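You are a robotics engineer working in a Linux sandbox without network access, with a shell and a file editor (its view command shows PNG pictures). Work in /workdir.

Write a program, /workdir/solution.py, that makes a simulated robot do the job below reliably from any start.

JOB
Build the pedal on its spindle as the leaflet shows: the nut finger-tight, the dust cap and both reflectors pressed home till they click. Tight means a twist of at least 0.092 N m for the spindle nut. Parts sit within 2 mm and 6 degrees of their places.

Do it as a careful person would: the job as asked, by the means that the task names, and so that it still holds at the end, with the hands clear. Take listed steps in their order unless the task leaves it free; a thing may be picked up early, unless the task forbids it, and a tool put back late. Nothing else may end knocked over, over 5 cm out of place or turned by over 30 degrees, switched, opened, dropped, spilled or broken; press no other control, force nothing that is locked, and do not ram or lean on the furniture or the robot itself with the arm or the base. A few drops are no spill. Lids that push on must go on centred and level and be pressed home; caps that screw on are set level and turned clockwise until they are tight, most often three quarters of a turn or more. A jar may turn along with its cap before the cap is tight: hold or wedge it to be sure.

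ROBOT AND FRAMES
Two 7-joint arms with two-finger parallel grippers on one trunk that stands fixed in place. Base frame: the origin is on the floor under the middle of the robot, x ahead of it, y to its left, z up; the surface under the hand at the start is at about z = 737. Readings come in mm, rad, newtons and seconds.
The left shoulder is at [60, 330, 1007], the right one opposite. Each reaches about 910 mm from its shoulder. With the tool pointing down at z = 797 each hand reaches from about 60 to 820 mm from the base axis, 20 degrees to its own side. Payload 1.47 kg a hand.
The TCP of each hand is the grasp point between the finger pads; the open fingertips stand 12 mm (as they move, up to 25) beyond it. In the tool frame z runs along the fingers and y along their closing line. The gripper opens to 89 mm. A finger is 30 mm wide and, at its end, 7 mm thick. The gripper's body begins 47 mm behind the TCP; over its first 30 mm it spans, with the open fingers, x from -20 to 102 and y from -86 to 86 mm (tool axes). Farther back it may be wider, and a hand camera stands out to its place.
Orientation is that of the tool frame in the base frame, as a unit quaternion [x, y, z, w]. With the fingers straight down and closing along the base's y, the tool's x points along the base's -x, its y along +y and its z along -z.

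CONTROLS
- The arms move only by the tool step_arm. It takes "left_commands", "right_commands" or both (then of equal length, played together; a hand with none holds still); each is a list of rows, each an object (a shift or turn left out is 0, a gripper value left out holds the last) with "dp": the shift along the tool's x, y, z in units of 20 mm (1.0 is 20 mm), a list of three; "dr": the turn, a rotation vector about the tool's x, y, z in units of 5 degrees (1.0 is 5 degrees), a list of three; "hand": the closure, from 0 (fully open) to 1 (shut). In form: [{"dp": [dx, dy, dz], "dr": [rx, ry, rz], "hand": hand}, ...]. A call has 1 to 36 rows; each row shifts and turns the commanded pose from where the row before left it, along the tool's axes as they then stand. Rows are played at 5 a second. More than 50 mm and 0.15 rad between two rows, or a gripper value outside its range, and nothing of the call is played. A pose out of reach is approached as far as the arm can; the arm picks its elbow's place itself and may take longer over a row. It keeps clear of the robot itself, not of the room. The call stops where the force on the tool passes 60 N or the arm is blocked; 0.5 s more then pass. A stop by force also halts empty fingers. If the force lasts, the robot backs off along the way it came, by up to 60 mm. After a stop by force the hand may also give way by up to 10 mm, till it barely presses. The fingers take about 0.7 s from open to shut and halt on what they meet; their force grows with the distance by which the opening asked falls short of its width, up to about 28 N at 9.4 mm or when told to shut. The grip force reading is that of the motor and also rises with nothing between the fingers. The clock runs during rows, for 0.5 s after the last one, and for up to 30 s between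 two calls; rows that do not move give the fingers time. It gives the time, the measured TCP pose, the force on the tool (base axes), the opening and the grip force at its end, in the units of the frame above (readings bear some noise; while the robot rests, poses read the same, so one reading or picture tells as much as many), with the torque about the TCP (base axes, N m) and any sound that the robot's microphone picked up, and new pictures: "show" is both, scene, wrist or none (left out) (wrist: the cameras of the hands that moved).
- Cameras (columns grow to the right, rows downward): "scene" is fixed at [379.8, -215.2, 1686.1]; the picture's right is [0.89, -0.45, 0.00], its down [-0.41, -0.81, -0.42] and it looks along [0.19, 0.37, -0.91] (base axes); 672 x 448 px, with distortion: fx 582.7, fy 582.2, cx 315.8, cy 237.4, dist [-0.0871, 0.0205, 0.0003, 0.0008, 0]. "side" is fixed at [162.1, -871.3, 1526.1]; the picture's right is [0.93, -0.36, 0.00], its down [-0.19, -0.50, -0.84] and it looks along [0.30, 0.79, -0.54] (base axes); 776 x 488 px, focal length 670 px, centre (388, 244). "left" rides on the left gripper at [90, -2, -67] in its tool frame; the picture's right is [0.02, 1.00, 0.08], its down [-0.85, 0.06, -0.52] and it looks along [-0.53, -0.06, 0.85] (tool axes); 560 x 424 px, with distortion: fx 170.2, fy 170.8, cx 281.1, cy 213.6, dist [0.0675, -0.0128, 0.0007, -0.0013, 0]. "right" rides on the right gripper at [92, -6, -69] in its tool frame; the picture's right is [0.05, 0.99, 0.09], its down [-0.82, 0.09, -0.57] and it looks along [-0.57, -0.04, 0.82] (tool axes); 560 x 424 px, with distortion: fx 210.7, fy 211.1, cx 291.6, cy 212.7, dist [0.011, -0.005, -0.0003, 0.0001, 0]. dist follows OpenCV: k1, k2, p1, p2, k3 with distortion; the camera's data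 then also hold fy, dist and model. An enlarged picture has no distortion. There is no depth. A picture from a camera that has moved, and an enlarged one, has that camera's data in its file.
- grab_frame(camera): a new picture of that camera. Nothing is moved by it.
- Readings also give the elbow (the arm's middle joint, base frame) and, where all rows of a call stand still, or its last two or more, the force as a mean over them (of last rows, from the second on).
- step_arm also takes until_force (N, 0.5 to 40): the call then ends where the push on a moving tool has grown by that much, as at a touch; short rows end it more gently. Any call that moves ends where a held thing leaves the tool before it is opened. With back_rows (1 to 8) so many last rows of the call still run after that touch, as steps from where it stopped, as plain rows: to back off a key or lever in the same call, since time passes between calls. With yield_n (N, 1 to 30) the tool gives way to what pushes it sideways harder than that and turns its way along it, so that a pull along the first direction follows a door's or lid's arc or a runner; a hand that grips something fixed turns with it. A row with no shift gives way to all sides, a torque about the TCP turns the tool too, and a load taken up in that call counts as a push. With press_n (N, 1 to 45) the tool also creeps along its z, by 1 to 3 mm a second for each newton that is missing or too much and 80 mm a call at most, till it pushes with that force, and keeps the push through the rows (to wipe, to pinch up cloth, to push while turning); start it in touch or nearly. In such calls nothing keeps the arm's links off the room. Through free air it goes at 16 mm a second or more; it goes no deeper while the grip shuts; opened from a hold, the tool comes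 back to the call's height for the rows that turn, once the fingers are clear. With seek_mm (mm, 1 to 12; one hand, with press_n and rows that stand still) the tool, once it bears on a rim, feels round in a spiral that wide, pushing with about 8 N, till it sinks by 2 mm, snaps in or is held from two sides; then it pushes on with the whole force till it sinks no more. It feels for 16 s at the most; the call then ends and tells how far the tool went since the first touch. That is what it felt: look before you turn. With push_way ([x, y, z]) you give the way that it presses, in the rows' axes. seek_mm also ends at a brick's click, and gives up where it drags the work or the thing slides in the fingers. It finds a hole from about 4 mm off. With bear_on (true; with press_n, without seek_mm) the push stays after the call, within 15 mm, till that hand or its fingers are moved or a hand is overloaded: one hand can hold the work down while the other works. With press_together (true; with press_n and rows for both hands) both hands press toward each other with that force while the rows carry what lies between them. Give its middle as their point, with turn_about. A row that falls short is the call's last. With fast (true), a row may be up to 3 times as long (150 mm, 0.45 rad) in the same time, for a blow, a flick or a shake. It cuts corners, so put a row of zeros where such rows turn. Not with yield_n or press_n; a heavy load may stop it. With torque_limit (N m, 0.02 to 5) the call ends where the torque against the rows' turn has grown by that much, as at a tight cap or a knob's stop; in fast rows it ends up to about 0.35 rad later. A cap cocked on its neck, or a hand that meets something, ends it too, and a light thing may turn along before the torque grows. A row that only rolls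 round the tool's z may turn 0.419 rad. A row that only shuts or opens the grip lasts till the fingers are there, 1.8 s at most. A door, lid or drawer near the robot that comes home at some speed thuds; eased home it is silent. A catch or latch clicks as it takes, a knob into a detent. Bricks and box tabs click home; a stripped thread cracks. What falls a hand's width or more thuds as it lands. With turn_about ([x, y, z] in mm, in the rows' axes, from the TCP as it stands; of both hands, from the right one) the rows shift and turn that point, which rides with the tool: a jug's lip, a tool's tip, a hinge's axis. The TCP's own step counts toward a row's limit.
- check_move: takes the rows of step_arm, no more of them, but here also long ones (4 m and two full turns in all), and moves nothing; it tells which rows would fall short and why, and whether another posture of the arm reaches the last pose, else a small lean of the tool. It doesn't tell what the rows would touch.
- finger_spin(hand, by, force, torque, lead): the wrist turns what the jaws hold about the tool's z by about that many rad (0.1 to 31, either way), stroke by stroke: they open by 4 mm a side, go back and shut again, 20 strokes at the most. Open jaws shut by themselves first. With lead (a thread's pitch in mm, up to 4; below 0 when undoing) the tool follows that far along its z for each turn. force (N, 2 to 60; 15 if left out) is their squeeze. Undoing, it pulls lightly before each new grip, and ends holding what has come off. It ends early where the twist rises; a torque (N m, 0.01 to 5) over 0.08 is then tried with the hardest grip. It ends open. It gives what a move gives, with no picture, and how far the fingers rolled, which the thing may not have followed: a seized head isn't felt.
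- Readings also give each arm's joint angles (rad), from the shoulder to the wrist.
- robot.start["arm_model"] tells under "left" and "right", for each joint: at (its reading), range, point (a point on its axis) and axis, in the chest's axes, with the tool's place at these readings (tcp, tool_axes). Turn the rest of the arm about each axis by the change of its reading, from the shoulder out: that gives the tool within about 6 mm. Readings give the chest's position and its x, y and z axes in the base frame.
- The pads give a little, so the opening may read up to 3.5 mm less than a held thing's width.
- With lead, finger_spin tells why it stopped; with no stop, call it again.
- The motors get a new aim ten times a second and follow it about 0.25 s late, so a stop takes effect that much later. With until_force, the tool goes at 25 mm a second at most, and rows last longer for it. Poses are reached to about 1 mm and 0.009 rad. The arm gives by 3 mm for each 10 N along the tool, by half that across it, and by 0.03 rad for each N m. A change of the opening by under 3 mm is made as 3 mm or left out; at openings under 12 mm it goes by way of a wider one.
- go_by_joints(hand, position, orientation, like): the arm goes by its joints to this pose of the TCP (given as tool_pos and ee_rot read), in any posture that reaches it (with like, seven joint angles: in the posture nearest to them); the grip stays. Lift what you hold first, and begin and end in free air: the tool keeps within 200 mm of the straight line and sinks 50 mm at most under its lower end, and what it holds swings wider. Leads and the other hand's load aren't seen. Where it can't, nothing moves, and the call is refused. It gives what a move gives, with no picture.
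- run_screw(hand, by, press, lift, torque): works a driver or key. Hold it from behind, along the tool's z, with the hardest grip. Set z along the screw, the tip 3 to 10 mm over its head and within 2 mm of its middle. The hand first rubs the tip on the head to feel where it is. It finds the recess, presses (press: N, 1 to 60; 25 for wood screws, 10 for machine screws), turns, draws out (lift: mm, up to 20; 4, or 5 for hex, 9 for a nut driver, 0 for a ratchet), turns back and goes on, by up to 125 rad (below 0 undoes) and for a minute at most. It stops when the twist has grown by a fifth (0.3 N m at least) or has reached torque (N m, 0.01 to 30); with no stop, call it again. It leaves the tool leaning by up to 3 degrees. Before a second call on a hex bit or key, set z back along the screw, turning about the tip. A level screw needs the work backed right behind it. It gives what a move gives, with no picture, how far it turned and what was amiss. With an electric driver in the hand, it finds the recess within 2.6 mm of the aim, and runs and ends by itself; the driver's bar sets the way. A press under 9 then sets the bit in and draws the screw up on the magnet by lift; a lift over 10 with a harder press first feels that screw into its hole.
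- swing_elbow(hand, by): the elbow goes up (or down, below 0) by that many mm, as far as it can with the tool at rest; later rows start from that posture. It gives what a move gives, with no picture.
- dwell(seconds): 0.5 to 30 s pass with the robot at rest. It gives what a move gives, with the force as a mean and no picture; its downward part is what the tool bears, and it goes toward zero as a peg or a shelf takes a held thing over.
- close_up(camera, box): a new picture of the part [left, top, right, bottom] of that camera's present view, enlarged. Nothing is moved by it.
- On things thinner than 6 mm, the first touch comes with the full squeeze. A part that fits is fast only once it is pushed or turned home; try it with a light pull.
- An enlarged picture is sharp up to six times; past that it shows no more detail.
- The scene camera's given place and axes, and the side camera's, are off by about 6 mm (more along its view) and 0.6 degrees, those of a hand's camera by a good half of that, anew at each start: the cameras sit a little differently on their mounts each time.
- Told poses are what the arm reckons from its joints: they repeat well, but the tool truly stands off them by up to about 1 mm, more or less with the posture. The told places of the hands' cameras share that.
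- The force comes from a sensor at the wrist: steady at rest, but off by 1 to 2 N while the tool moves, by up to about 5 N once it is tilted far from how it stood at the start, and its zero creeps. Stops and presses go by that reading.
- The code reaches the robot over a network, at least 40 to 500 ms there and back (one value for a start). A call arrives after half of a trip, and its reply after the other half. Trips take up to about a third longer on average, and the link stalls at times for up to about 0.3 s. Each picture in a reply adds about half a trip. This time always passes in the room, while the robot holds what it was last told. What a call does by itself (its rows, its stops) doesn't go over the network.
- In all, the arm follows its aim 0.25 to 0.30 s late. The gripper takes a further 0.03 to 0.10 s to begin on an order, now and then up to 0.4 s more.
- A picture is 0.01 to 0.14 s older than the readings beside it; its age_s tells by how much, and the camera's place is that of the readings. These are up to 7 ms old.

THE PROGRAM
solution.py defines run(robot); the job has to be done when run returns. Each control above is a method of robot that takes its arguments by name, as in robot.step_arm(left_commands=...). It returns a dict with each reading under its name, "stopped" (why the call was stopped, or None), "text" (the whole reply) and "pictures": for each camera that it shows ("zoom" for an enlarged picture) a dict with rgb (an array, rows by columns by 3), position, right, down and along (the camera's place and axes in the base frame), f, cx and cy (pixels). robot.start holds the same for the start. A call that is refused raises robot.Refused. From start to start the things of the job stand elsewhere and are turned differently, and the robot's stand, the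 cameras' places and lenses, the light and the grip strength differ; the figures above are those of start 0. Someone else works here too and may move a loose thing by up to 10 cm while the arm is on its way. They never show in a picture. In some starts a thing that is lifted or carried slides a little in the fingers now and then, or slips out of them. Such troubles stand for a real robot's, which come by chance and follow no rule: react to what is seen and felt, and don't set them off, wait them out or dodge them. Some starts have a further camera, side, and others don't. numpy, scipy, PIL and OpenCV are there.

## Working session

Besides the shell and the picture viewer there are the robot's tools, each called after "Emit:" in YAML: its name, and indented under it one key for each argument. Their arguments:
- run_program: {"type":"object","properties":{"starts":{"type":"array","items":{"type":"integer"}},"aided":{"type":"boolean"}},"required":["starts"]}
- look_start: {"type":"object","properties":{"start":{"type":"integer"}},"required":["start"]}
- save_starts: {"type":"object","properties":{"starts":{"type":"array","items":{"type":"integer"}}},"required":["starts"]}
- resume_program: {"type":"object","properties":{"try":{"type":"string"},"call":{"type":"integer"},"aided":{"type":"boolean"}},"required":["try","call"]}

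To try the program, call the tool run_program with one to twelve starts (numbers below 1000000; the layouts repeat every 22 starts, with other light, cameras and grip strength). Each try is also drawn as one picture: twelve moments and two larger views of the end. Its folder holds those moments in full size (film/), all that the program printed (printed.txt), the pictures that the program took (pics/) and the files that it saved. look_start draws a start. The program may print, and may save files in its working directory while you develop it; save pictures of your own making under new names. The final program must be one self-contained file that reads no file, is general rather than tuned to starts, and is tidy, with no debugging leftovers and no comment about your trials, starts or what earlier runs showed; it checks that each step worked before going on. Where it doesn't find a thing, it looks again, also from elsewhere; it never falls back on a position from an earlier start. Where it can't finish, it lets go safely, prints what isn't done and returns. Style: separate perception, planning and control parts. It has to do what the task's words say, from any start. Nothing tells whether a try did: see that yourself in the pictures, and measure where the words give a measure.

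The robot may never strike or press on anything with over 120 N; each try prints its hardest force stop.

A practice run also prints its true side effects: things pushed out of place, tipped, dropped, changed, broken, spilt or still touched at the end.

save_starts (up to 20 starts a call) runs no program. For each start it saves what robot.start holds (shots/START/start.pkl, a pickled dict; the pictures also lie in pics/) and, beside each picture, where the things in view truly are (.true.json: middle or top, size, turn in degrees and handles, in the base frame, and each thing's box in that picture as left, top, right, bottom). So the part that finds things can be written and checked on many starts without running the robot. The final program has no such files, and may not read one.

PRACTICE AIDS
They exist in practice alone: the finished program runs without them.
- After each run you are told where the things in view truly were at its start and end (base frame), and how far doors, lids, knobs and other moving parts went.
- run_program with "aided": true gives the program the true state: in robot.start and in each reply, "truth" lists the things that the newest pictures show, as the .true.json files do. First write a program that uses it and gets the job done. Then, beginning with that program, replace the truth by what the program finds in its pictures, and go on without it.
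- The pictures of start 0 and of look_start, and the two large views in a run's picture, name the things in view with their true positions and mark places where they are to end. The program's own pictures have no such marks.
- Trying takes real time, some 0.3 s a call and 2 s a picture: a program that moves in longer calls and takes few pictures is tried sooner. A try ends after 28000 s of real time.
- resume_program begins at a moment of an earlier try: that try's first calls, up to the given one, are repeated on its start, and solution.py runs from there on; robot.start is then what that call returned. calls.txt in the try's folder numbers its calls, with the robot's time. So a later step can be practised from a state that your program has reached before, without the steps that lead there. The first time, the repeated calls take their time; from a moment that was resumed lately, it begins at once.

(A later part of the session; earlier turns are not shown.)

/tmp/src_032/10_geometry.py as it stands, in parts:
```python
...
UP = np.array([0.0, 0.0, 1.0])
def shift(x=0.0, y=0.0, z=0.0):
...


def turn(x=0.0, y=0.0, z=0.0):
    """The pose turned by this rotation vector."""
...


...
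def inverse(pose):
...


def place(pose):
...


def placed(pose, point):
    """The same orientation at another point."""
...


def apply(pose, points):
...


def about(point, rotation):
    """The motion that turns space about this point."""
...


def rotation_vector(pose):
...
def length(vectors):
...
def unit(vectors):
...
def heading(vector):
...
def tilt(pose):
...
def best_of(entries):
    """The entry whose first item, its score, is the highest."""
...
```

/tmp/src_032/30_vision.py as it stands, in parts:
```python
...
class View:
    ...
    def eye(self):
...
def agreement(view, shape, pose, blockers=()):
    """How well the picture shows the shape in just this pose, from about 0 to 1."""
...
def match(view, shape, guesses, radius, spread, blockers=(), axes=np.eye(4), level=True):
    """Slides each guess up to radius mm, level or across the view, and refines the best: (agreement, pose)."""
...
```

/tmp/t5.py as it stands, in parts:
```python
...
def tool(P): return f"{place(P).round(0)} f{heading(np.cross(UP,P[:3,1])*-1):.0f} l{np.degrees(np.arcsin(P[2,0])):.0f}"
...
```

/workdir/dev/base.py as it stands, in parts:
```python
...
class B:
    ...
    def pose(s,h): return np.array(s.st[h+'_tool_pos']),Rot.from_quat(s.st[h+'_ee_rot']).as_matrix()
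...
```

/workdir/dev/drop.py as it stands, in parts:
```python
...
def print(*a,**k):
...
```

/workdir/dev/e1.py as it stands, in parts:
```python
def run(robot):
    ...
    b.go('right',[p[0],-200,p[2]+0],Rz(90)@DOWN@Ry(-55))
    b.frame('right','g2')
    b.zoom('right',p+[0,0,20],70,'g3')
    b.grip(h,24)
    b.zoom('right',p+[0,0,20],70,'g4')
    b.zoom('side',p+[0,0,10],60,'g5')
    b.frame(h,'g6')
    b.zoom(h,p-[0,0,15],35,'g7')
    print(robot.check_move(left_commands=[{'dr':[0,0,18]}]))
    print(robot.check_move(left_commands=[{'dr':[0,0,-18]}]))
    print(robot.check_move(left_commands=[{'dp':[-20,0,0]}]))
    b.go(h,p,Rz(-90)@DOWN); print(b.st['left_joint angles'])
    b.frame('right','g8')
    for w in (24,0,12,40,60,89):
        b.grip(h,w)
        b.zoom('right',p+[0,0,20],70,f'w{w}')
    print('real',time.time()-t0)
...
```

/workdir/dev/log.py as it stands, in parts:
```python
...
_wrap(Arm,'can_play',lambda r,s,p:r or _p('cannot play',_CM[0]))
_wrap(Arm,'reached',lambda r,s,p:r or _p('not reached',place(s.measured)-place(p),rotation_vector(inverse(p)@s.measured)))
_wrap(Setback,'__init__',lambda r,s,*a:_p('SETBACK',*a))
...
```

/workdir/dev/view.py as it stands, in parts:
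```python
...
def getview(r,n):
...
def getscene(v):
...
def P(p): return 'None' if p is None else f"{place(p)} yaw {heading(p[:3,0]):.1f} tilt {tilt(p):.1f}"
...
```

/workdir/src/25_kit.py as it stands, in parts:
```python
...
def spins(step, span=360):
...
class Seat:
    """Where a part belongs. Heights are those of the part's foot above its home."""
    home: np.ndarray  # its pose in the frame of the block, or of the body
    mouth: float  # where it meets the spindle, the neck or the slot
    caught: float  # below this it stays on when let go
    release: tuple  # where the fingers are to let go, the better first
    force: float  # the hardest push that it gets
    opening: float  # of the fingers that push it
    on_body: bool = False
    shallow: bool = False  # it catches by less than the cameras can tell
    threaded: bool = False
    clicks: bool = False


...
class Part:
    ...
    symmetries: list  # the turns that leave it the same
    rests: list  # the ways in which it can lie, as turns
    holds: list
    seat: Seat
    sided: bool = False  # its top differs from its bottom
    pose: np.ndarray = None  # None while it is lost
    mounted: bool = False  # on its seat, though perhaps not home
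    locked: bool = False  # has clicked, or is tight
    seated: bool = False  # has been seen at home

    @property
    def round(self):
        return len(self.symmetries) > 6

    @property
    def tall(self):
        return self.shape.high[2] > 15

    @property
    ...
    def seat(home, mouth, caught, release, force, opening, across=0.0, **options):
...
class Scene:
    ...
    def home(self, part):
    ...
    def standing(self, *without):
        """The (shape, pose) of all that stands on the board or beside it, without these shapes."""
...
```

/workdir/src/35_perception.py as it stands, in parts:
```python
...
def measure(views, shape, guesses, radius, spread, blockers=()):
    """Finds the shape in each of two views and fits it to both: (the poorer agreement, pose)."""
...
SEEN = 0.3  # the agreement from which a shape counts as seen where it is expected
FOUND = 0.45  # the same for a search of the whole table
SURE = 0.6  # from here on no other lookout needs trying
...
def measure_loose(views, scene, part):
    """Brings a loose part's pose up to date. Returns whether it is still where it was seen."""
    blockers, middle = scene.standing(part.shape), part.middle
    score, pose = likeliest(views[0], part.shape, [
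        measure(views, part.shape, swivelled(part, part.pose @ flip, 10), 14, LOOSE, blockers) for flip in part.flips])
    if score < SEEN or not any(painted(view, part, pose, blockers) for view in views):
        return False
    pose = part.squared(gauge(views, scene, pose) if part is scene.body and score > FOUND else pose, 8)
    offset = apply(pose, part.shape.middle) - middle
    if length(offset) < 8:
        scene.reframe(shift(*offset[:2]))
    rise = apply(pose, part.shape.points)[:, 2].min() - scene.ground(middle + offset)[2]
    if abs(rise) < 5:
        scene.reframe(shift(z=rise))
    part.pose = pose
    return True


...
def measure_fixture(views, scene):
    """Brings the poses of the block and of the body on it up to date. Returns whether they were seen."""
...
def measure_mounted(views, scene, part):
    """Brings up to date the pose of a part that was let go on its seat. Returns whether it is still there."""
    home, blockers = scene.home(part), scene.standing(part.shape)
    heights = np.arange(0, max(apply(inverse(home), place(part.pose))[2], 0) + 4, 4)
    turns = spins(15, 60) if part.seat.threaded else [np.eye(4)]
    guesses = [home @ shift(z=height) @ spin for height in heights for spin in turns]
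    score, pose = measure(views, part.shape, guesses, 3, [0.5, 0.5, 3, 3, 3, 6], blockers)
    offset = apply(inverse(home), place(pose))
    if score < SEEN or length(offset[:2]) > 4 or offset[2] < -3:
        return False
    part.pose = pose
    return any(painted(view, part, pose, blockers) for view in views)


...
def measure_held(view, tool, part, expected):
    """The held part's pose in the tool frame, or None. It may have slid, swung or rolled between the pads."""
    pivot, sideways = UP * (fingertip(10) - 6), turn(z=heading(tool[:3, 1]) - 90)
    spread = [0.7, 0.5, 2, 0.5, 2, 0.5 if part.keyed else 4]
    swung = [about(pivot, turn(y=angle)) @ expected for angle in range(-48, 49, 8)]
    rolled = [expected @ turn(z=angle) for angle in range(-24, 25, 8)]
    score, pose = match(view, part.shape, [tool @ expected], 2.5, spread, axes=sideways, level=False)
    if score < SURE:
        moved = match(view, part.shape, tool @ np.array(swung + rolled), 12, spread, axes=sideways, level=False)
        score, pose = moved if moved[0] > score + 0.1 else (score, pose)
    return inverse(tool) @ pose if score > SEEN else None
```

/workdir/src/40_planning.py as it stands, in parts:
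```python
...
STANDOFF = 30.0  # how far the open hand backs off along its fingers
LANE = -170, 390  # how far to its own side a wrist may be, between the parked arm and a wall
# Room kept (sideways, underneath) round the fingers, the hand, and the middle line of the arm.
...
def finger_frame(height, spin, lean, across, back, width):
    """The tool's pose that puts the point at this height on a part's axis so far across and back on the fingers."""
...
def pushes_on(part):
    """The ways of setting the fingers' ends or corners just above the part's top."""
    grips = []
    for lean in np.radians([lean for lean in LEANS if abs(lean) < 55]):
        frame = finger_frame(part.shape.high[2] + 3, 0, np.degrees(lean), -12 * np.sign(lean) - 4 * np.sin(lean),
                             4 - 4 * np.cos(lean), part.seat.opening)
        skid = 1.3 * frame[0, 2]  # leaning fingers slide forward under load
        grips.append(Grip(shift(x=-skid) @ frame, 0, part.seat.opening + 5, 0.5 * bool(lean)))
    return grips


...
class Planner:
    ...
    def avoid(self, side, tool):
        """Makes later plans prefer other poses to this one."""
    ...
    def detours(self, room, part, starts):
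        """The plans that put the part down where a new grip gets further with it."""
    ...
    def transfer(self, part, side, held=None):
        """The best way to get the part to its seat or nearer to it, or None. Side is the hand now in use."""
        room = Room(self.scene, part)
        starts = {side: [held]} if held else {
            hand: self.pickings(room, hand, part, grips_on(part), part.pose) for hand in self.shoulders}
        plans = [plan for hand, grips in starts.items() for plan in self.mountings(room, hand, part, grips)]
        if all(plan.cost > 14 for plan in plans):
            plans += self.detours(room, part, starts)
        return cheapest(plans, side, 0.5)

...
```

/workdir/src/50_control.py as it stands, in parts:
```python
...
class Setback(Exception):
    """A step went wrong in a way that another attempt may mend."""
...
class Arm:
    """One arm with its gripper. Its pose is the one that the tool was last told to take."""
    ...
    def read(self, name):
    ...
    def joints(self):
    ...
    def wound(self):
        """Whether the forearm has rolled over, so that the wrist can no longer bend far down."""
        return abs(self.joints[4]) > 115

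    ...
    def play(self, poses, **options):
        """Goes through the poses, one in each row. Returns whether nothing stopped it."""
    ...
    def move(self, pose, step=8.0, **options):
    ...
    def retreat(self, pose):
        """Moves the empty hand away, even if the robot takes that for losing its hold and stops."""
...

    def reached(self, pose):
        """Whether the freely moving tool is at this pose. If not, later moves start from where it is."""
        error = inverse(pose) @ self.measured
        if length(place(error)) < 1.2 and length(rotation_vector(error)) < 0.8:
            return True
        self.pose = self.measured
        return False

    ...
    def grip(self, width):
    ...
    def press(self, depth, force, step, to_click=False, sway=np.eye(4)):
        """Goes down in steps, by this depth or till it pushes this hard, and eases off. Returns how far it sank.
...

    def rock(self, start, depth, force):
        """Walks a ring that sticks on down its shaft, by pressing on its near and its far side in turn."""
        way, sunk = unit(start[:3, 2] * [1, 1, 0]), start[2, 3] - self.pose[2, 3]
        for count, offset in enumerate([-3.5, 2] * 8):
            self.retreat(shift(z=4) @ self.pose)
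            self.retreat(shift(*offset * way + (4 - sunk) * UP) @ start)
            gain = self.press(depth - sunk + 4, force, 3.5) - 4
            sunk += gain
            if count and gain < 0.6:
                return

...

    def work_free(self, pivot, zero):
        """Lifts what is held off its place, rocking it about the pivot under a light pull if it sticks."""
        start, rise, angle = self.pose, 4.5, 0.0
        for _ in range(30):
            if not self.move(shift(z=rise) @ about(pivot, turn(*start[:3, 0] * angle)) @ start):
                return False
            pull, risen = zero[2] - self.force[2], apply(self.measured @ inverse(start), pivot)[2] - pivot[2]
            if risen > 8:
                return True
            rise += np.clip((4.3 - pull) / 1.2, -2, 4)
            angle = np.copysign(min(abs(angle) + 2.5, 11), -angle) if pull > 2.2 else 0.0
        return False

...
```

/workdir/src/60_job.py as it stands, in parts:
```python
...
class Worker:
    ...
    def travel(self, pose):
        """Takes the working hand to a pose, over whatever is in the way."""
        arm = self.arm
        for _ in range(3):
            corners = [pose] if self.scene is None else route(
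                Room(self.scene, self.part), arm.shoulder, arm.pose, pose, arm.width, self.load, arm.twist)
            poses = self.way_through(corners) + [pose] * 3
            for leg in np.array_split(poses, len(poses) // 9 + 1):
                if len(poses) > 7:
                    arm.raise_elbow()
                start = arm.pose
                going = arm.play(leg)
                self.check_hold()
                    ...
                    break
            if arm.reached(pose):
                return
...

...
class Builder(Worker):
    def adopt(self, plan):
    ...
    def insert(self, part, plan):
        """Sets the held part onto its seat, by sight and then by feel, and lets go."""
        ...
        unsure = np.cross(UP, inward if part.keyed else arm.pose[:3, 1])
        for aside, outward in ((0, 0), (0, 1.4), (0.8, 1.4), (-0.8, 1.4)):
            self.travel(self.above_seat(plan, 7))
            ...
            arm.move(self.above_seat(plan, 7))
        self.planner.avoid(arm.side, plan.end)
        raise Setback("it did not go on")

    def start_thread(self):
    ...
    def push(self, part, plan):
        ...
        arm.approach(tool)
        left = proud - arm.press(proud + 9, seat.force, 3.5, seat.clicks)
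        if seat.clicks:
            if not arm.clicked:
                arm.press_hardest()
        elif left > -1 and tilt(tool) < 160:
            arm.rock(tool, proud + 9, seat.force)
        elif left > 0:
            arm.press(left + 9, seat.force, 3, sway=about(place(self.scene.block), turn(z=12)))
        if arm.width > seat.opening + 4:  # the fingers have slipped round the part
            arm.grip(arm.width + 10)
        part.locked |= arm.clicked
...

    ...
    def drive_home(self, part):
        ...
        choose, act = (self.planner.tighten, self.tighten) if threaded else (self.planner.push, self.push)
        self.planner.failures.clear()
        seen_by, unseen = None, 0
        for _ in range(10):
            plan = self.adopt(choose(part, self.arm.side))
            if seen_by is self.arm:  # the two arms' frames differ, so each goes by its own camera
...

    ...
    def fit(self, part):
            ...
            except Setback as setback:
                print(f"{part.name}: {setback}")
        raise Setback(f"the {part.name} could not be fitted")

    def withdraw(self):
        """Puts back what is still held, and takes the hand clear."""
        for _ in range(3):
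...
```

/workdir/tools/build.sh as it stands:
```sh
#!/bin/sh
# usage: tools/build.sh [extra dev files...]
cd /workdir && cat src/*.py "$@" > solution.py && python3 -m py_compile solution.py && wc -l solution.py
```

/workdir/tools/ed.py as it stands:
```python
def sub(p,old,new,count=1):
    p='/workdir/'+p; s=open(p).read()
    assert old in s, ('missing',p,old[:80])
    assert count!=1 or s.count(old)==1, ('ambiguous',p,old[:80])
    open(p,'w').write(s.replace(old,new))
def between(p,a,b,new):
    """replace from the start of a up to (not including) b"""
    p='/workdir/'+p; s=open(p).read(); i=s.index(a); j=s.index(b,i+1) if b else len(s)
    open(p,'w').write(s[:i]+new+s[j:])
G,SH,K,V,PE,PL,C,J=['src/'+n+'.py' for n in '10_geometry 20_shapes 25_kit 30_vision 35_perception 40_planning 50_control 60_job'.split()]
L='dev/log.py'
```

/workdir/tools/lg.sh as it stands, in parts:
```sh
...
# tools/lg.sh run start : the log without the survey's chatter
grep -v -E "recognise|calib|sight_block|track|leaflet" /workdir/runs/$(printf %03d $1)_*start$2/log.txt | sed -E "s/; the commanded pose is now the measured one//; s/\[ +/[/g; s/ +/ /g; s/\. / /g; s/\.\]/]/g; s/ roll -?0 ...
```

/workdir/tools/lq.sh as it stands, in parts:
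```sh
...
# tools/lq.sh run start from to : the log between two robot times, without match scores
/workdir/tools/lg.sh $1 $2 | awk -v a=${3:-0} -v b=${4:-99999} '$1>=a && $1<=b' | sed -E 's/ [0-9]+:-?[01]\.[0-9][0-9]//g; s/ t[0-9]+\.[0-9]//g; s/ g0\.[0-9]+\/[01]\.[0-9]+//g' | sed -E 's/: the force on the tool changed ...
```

```bash
cd /workdir && cat > /tmp/t6.py <<'E'
exec(open('/workdir/dev/view.py').read().split("if __name__")[0])
import re as _re
for r,ns,idx in (('34/13',(169,170,171,172,173),7),):
  for spread in ([0.7,0.5,2,0.5,2,0.5],[0.7,0.5,2,0.5,.2,0.5],[0.2,0.5,2,0.5,.2,0.5]):
    v=getview(r,ns[0]); sc=getscene(v); part=sc.parts[idx]; e0=e=inverse(v.d['held'][1])
    print(spread, e0[1,1])
    for n in ns:
        v=getview(r,n); tool=v.tool; side=turn(z=heading(tool[:3,1])-90)
        s,p=match(v,part.shape,[tool@e],2.5,spread,axes=side,level=False); e=inverse(tool)@p
        ends=[[0,0,0],[0,0,52]]
        print(n,round(s,2),((apply(tool@e,ends)-apply(tool@e0,ends))@side[:3,:3]).ravel(),rotation_vector(e@inverse(e0)))
E
python3 /tmp/t6.py
```

```text
[0.7, 0.5, 2, 0.5, 2, 0.5] 1.0
169 0.81 [ 1.61 -0.09 -0.26  0.68  0.61 -0.25] [-0.51  1.03  0.58]
170 0.87 [ 2.52 -0.14 -0.2  -1.09  0.63 -0.12] [-0.6   3.98  0.61]
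171 0.87 [ 5.66 -0.09  0.49 -1.74  0.71  0.48] [-0.69  8.16  0.58]
172 0.9 [ 6.1  -0.04  0.97 -3.2   0.64  0.46] [-0.71 10.27  0.4 ]
173 0.89 [ 6.53 -0.    1.27 -4.94  0.53  0.47] [-0.72 12.69  0.2 ]
[0.7, 0.5, 2, 0.5, 0.2, 0.5] 1.0
169 0.79 [ 1.13 -0.09 -0.28  1.12  0.62 -0.28] [-0.53  0.01  0.58]
170 0.86 [ 2.67 -0.2   0.01  2.67  1.    0.01] [-0.93  0.    0.94]
171 0.87 [ 2.31 -0.3   0.09  2.29  1.05  0.08] [-1.08  0.02  1.02]
172 0.86 [ 2.17 -0.29  0.26  2.14  1.1   0.25] [-1.16  0.03  1.  ]
173 0.86 [ 2.32 -0.31  0.42  2.28  1.15  0.41] [-1.26  0.03  1.01]
[0.2, 0.5, 2, 0.5, 0.2, 0.5] 1.0
169 0.77 [ 0.09 -0.07 -0.4   0.09  0.56 -0.39] [-0.42  0.    0.56]
170 0.86 [ 0.16 -0.11  0.68  0.13  0.56  0.68] [-0.47  0.04  0.57]
171 0.68 [ 0.17 -0.17 -2.21  0.12  0.56 -2.22] [-0.5   0.06  0.64]
172 0.84 [ 0.17 -0.03 -0.33  0.09  0.41 -0.35] [-0.3   0.09  0.4 ]
173 0.84 [ 0.27 -0.02 -0.19  0.19  0.42 -0.21] [-0.32  0.09  0.37]
```

```bash
cd /workdir; for d in runs/03[0-4]_*; do awk -v d=$d '/fixture True/{y=$0; sub(/.*fixture True \[[^]]*\] yaw /,"",y); sub(/ .*/,"",y); if(f){print d, prev, "->", y, msg; f=0}; prev=y} /rose to the torque|twist/{f=1; msg=$0; sub(/.*\[.fingers rolled/,"",msg); msg=substr(msg,1,110)}' $d/log.txt; done
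```

```text
runs/030_start3 7.3 -> -6.1 : 7.313', 'strokes: 5', 'stopped: the twist at the wrist rose to the torque asked for'] [612. -65. 889.] face 
runs/030_start45 -8.1 -> -8.0 : 1.449', 'strokes: 3', 'stopped: the twist at the wrist rose to the torque asked for'] [652.  25. 906.] face 
runs/030_start52 4.5 -> 4.4 : 2.304', 'strokes: 3', 'stopped: the twist at the wrist rose to the torque asked for'] [621. -90. 896.] face 
runs/030_start63 -5.5 -> -17.8 : 5.48', 'strokes: 4', 'stopped: the twist at the wrist rose to the torque asked for'] [637.  17. 894.] face 1
runs/032_start11 -19.1 -> -19.2 : 14.015', 'strokes: 7', 'stopped: the twist at the wrist rose to the torque asked for'] [606.  18. 906.] face
runs/032_start3 8.5 -> 2.6 : 8.535', 'strokes: 5', 'stopped: the twist at the wrist rose to the torque asked for'] [617. -63. 888.] face 
runs/032_start4 -2.1 -> -2.2 : 13.474', 'strokes: 7', 'stopped: the twist at the wrist rose to the torque asked for'] [616. -41. 891.] face
runs/032_start5 1.4 -> 1.4 : 13.753', 'strokes: 7', 'stopped: the twist at the wrist rose to the torque asked for'] [620.  66. 902.] face
runs/032_start6 3.7 -> 3.7 : 16.598', 'strokes: 8', 'stopped: the twist at the wrist rose to the torque asked for'] [599. 177. 904.] face
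runs/032_start7 0.2 -> -13.8 : 12.706', 'strokes: 7', 'stopped: the twist at the wrist rose to the torque asked for'] [639. -61. 907.] face
runs/032_start8 4.4 -> 4.4 : 1.484', 'strokes: 3', 'stopped: the twist at the wrist rose to the torque asked for'] [622. -89. 896.] face 
runs/032_start9 -0.4 -> -8.9 : 16.616', 'strokes: 8', 'stopped: the twist at the wrist rose to the torque asked for'] [642. -28. 884.] face
runs/034_start13 -7.0 -> -6.9 : 16.895', 'strokes: 8', 'stopped: the twist at the wrist rose to the torque asked for'] [596.  27. 895.] face
runs/034_start16 8.3 -> 8.2 : 4.171', 'strokes: 4', 'stopped: the twist at the wrist rose to the torque asked for'] [620. -51. 901.] face 
runs/034_start18 -7.6 -> -7.7 : 7.453', 'strokes: 5', 'stopped: the twist at the wrist rose to the torque asked for'] [636.  87. 892.] face awk: fatal: cannot open file `runs/031_start3/log.txt' for reading: No such file or directory
```

```bash
cd /workdir && for r in 032_start7 032_start3 032_start5 030_start63; do echo $r; grep -n -B1 -A1 finger_spin runs/$r/calls.txt | cut -c1-160; done; cat dev/t_hard.py
```

```text
032_start7
505-505 749.2 s step_arm
506:506 811.1 s finger_spin
507:507 875.4 s finger_spin
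508-508 876.8 s step_arm
032_start3
656-656 868.8 s step_arm
657:657 927.5 s finger_spin
658:658 995.4 s finger_spin
659:659 1038.3 s finger_spin
660-660 1039.5 s step_arm
032_start5
484-484 679.4 s step_arm
485:485 739.6 s finger_spin
486:486 804.0 s finger_spin
487-487 805.3 s step_arm
030_start63
457-457 596.7 s step_arm
458:458 625.7 s finger_spin
459:459 627.9 s finger_spin
460:460 630.1 s finger_spin
461:461 632.3 s finger_spin
462:462 634.5 s finger_spin
463-463 635.8 s step_arm
--
471-471 648.9 s step_arm
472:472 708.5 s finger_spin
473:473 755.7 s finger_spin
474:474 756.6 s finger_spin
475:475 758.8 s finger_spin
476:476 760.9 s finger_spin
477-477 762.2 s step_arm
--
487-487 779.5 s step_arm
488:488 805.8 s finger_spin
489-489 807.0 s step_arm

np.set_printoptions(precision=1, suppress=True, linewidth=220)
def run(robot):
    arm=Arm(robot,SIDE); start=arm.pose
    def show(t): print(t,arm.reply['time_s'],place(arm.measured)-place(start),rotation_vector(inverse(start)@arm.measured),arm.force,arm.reply['stopped'])
    show('0')
    for n,k in ((30,{}),(45,{}),(45,{}),(10,{}),(45,dict(yield_n=2)),(45,dict(yield_n=6))):
        arm.call(robot.step_arm,**{SIDE+'_commands':[{}]*15},press_n=n,push_way=(-UP@arm.pose[:3,:3]).tolist(),**k); show(f'{n} {k}')
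        if n==30: print([l for l in arm.reply['text'].split('\n') if not l.startswith(('left_','right_','chest'))])
    arm.call(robot.dwell,seconds=1); show('dwell')
SIDE='right'
```

```bash
cd /workdir && cat > dev/t_twist.py <<'E'

np.set_printoptions(precision=3, suppress=True, linewidth=220)
def run(robot):
    side=min(('left','right'),key=lambda s:robot.start[s+'_tool_pos'][2])
    arm=Arm(robot,side); start=arm.pose
    print(side,arm.twist,arm.width,arm.read('torque'))
    arm.grip(24); arm.move(arm.pose@turn(z=-60)); start=arm.pose
    z=arm.read('torque')[2]; arm.grip(0); print('w',arm.width,z,arm.read('torque')[2])
    out=[]
    for k in range(16):
        arm.move(arm.pose@turn(z=1.5 if k<8 else 3))
        out.append(f"{rotation_vector(inverse(start)@arm.measured)[2]:.0f}:{arm.read('torque')[2]-z:.3f}/{arm.width:.1f}")
    print(' '.join(out)); arm.grip(24); print(arm.read('torque')[2]-z); arm.move(shift(z=40)@arm.pose)
E
tools/build.sh dev/t_twist.py
```

```text
2111 solution.py
```

Emit:
resume_program:
  try: "032_start7"
  call: 507

```text
start 7: the program ran to its end; ended at 900 s after 21 calls; force stops 0; side effects: none; picture: runs/036_start7/film.png
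truly, at the start (base frame, mm): pedal seal middle [587.0, 75.0, 770.0], turned 107.0 degrees; red sealed bearing middle [590.0, -205.0, 771.0], turned -80.0 degrees; pedal body middle [559.0, 157.0, 788.0], turned 24.0 degrees; green sealed bearing middle [654.0, 76.0, 771.0], turned -71.0 degrees; spindle nut middle [634.0, -289.0, 753.0], turned -50.0 degrees; dust cap middle [514.0, -107.0, 759.0], turned 66.0 degrees; pedal reflector middle [727.0, -168.0, 785.0], turned 93.0 degrees; pedal reflector middle [745.0, -223.0, 785.0], turned -78.0 degrees; spindle block middle [642.0, -64.0, 824.0], turned -89.0 degrees; pedal board middle [670.0, -64.0, 761.0], turned -89.0 degrees
truly, at the end (base frame, mm): pedal seal middle [640.0, -61.0, 801.0], turned 76.0 degrees; red sealed bearing middle [640.0, -61.0, 805.0], turned -109.0 degrees; pedal body middle [640.0, -61.0, 839.0], turned -130.0 degrees; green sealed bearing middle [639.0, -61.0, 875.0], turned -106.0 degrees; spindle nut middle [640.0, -61.0, 884.0], turned -62.0 degrees; dust cap middle [514.0, -107.0, 759.0], turned 66.0 degrees; pedal reflector middle [726.0, -166.0, 785.0], turned 93.0 degrees; pedal reflector middle [744.0, -221.0, 785.0], turned -78.0 degrees; spindle block middle [640.0, -61.0, 824.0], turned -133.0 degrees; pedal board middle [670.0, -62.0, 761.0], turned -90.0 degrees; pedal leaflet middle [929.0, -39.0, 874.0], turned -90.0 degrees
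right -2.0053522829578814 20.0 [0.03 0.   0.  ]
w 12.9 0.0 0.04
1:0.150/12.9 2:0.320/12.9 4:0.280/12.9 6:0.300/12.9 7:0.280/12.9 8:0.350/12.9 10:0.310/12.9 11:0.260/12.9 15:0.300/12.9 17:0.330/13.1 20:0.350/13.1 23:0.320/13.1 26:0.300/13.1 29:0.340/13.1 32:0.330/13.1 35:0.320/13.1
0.0
```

Emit:
resume_program:
  try: "032_start5"
  call: 486

```text
start 5: the program ran to its end; ended at 827 s after 21 calls; force stops 0; side effects: none; picture: runs/037_start5/film.png
truly, at the start (base frame, mm): pedal seal middle [571.0, -69.0, 769.0], turned 76.0 degrees; red sealed bearing middle [566.0, 199.0, 770.0], turned 70.0 degrees; pedal body middle [738.0, -156.0, 787.0], turned -108.0 degrees; green sealed bearing middle [630.0, 201.0, 770.0], turned 90.0 degrees; spindle nut middle [614.0, 226.0, 764.0], turned -61.0 degrees; dust cap middle [632.0, -152.0, 758.0], turned 67.0 degrees; pedal reflector middle [718.0, -38.0, 784.0], turned 97.0 degrees; pedal reflector middle [724.0, -70.0, 784.0], turned 91.0 degrees; spindle block middle [619.0, 66.0, 821.0], turned -89.0 degrees; pedal board middle [647.0, 67.0, 761.0], turned -89.0 degrees
truly, at the end (base frame, mm): pedal seal middle [620.0, 66.0, 799.0], turned 84.0 degrees; red sealed bearing middle [620.0, 66.0, 803.0], turned 51.0 degrees; pedal body middle [620.0, 66.0, 836.0], turned -90.0 degrees; green sealed bearing middle [620.0, 66.0, 870.0], turned 84.0 degrees; spindle nut middle [620.0, 66.0, 878.0], turned -141.0 degrees; dust cap middle [632.0, -152.0, 758.0], turned 67.0 degrees; pedal reflector middle [719.0, -39.0, 784.0], turned 97.0 degrees; pedal reflector middle [725.0, -70.0, 784.0], turned 91.0 degrees; spindle block middle [620.0, 66.0, 821.0], turned -90.0 degrees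; pedal board middle [648.0, 66.0, 761.0], turned -89.0 degrees; pedal leaflet middle [881.0, 173.0, 872.0], turned -84.0 degrees
left -30.309467362420552 19.6 [ 0.02 -0.05  0.  ]
w 12.9 0.0 0.03
1:0.220/12.9 2:0.380/12.9 4:0.380/12.9 5:0.380/12.9 7:0.360/13.1 8:0.360/13.1 10:0.360/13.1 11:0.350/13.1 14:0.340/13.6 17:0.320/13.6 21:0.300/14.0 23:0.290/14.0 27:0.260/14.0 30:0.250/14.0 33:0.220/13.6 35:0.200/13.6
0.0
```

```bash
cd /workdir && for s in 12 13 14 15 16 18; do echo "== $s $(grep -m1 size_block runs/034_start$s/log.txt | cut -c1-60)"; grep ELBOW runs/034_start$s/log.txt | sed -E 's/^\[[0-9]+\/[0-9]+\/([0-9]+)\] ELBOW/\1/; s/\.0//g; s/\. / /g; s/ +/ /g; s/ roll -?0//; s/left_commands//' | awk -F'[][, ]+' '$3>440' | head -14; done
```

```text
== 12 [25/2/35] size_block [629.04  25.49 747.44] yaw 79.6 tilt 0.
3 [147.1, 515.1, 1222.9] [ 101 -46 -69 119 -42 84 -133.] [ 381 -90 1080.] face -0 lean -0 right_commands
== 13 [22/2/33] size_block [597.32  24.7  745.94] yaw 83.1 tilt 0.
== 14 [24/2/36] size_block [625.13 -25.36 753.24] yaw 9.0 tilt 0.0
== 15 [21/2/32] size_block [612.96 -57.88 760.02] yaw 3.1 tilt 0.0
== 16 [24/2/35] size_block [619.86 -48.94 755.17] yaw 8.2 tilt 0.0
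== 18 [24/2/35] size_block [634.43  87.69 747.22] yaw 82.4 tilt 0.
1638 [176, 513, 1210.9] [ -71 44 77 157 -175 27 122.] [424 124 791.] face 155 lean 40 roll 10 
1641 [154.9, 563.9, 1165.1] [ -79 54 71 147 -174 15 103.] [406 136 792.] face 140 lean 53 
1707 [45.1, 489, 1258] [ 75 -41 -30 144 131 -26 -143.] [406 138 792.] face 139 lean 52 
```

```bash
cd /workdir && cp -r src /tmp/src_035 && cat > /tmp/e1.py <<'E'
import sys; sys.path.insert(0,'/workdir/tools')
from ed import *
between(C,'    def rock(self','    def work_free','''    def work_down(self, depth, limit, axis):
        """Presses a tight ring this far down its shaft. Returns the least force that moved it.

        A ring leaps when it gives, so the force is raised only while it sticks. Upright fingers
        twist it to and fro about the axis; leaning ones press on its near and its far side in turn.
        """
        start, leaning = self.pose, tilt(self.pose) < 160
        way, sway = leaning * unit(start[:3, 2] * [1, 1, 0]), about(axis, turn(z=0 if leaning else 12))
        force, least, sunk, stalls = 14, limit, 0.0, 0
        for offset in [0] + [-3.5, 2] * 9:
            self.retreat(shift(*offset * way - sunk * UP) @ start)
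            gain = self.press(PUSH_GAP + depth - sunk + 6, force, 3.5, sway=sway) - PUSH_GAP
            self.retreat(shift(z=PUSH_GAP) @ self.pose)
            sunk, stalls = sunk + gain, stalls + 1 if gain < 0.6 and force == limit else 0
            if stalls == 2 or force == limit and sunk > depth - 1:
                break
            if gain > 2.5:
                least = min(least, force)
            else:
                force = limit if sunk > depth - 2.5 else min(force + 8, limit)
        return least

    def press_hardest(self):
        """Pushes down with all the force that the arm allows, and eases off."""
        start = self.pose
        self.play([start] * 20, press_n=45, yield_n=2, push_way=(-UP @ start[:3, :3]).tolist())
        self.pose = placed(start, place(self.measured))

''')
sub(C,'''        """Whether the forearm has rolled over, so that the wrist can no longer bend far down."""
        return abs(self.joints[4]) > 115''','''        """Whether the shoulder, the upper arm or the forearm has rolled so far that it hampers the hand."""
        return (abs(self.joints[[0, 2, 4]]) > [135, 135, 115]).any()''')
sub(C,'def reached(self, pose):','def reached(self, pose, tolerance):')
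sub(C,'< 1.2 and length(rotation_vector(error)) < 0.8:','< tolerance and length(rotation_vector(error)) < tolerance / 1.5:')
sub(J,'''        for _ in range(3):
            corners = [pose]''','''        for tolerance in (1.2, 1.5, 2.5):
            corners = [pose]''')
sub(J,'arm.reached(pose):','arm.reached(pose, tolerance):')
sub(PL,'LANE = -170','PUSH_GAP = 4.0  # how far above a part a push begins\nLANE = -170')
sub(PL,'''        frame = finger_frame(part.shape.high[2] + 3, 0, np.degrees(lean), -12 * np.sign(lean) - 4 * np.sin(lean),
                             4 - 4 * np.cos(lean), part.seat.opening)''','''        frame = finger_frame(part.shape.high[2] + PUSH_GAP, 0, np.degrees(lean),
                             -12 * np.sign(lean) - 4 * np.sin(lean), 4 - 4 * np.cos(lean), part.seat.opening)''')
between(J,'        left = proud - arm.press','        if arm.width > seat.opening + 4','''        if seat.clicks:
            arm.press(PUSH_GAP + proud + 6, seat.force, 3.5, to_click=True)
            stuck = not arm.clicked
        else:
            part.resistance = min(part.resistance, arm.work_down(proud, seat.force, place(self.scene.block)))
            stuck = part.resistance == seat.force and arm.pose[2, 3] > plan.end[2, 3] + 2
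        if stuck:
            arm.press_hardest()
''')
sub(K,'''    seated: bool = False  # has been seen at home
''','''    seated: bool = False  # has been seen at home
    resistance: float = np.inf  # the least push that has moved it on its seat
''')
# cocked rings
between(PE,'    turns = spins(15, 60) if part.seat.threaded','    part.pose = pose\n    return any(painted','''
    def best(turns):
        guesses = [home @ shift(z=height) @ spin for height in heights for spin in turns]
        return measure(views, part.shape, guesses, 3, [0.5, 0.5, 3, 3, 3, 6], blockers)

    score, pose = best(spins(15, 60) if part.seat.threaded else [np.eye(4)])
    if part.round and score < SURE:  # it may hang askew
        score, pose = best_of([(score, pose), best([spin @ turn(x=lean) for spin in spins(30) for lean in (14, 28)])])
    offset = apply(inverse(home), part.middle) * 0 + apply(inverse(home) @ pose, part.shape.middle) - part.shape.middle
    if score < (FOUND if part.round else SEEN) or length(offset[:2]) > 4 or offset[2] < -3:
        return False
'''.replace('apply(inverse(home), part.middle) * 0 + ',''))
sub(PE,'''    spread = [0.7, 0.5, 2, 0.5, 2, 0.5 if part.keyed else 4]
''','''    spread = [0.7, 0.5, 2, 0.5, 2, 0.5 if part.keyed else 4]
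    if part.keyed and abs(expected[1, 1]) > 0.7:  # of a slab seen face on, the distance and the swing hardly show
        spread[0] = spread[4] = 0.25
''')
# regrip after misses, bounded retries
sub(J,'((0, 0), (0, 1.4), (0.8, 1.4), (-0.8, 1.4))','((0, 0), (0, 1.4), (0.8, 1.4), (-0.8, 1.4), (0, 3))')
sub(J,'''        self.planner.avoid(arm.side, plan.end)
        raise Setback("it did not go on")''','''        self.planner.avoid(arm.side, plan.end)
        self.grip = replace(self.grip, misses=self.grip.misses + 1)
        raise Setback("it did not go on")''')
sub(PL,'''    opening: float
    cost: float
''','''    opening: float
    cost: float
    misses: int = 0  # how often the part, so held, has failed to go onto its seat
''')
sub(PL,'''        if all(plan.cost > 14 for plan in plans):
            plans += self.detours(room, part, starts)''','''        if held and held.misses > 1:
            plans = self.detours(room, part, starts) or plans
        elif all(plan.cost > 14 for plan in plans):
            plans += self.detours(room, part, starts)''')
sub(J,'''        self.planner.failures.clear()
        for _ in range(10):
            try:''','''        self.planner.failures.clear()
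        setbacks = []
        for _ in range(14):
            try:''')
sub(J,'''                print(f"{part.name}: {setback}")
''','''                print(f"{part.name}: {setback}")
                setbacks.append(str(setback))
                if setbacks[-5:] == setbacks[-1:] * 5:
                    break
''')
sub(J,'''        for _ in range(10):
            plan = self.adopt(choose''','''        for _ in range(7):
            plan = self.adopt(choose''')
E
python3 /tmp/e1.py && sed -i "s/_wrap(Arm,'reached',lambda r,s,p:/_wrap(Arm,'reached',lambda r,s,p,t:/" dev/log.py && cat > /tmp/t7.py <<'E'
exec(open('/workdir/dev/view.py').read().split("if __name__")[0])
for n in (24,26,28,30,32,34,36,38):
    vs=[getview('34/18',n),getview('34/18',n+1)]; sc=getscene(vs[0]); part=sc.parts[0]
    measure_fixture(vs,sc); part.pose=sc.home(part)@shift(z=57); t=time.time()
    r=measure_mounted(vs,sc,part); print(n,r,P(inverse(sc.home(part))@part.pose),part.middle,[round(agreement(v,part.shape,part.pose,sc.standing(part.shape)),2) for v in vs],round(time.time()-t,1))
E
python3 /tmp/t7.py
```

```text
24 True [-0.25  0.64 36.79] yaw 32.9 tilt 28.6 [634.8   86.74 822.32] [0.77, 0.71] 3.6
26 True [-0.26  0.57 36.8 ] yaw 33.0 tilt 28.6 [635.1   86.72 822.49] [0.71, 0.7] 3.8
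28 True [-0.24  0.54 37.02] yaw 33.1 tilt 28.9 [635.01  87.06 823.11] [0.76, 0.76] 3.6
30 True [ 0.63  0.92 35.06] yaw 23.2 tilt 27.7 [635.41  86.76 820.81] [0.78, 0.74] 3.6
32 True [ 0.58  0.99 35.04] yaw 8.2 tilt 28.0 [635.35  86.82 820.93] [0.67, 0.77] 3.5
34 True [-0.8  -0.01 27.87] yaw 66.7 tilt 24.1 [634.25  86.73 813.93] [0.73, 0.76] 3.6
36 True [-0.7   0.22 25.88] yaw 64.7 tilt 21.7 [634.39  87.04 811.62] [0.69, 0.77] 3.4
38 True [-0.66  0.14 26.02] yaw 86.2 tilt 22.3 [634.72  87.05 811.9 ] [0.75, 0.78] 3.6
```

```bash
cd /workdir && tools/build.sh dev/log.py
```

```text
2221 solution.py
```

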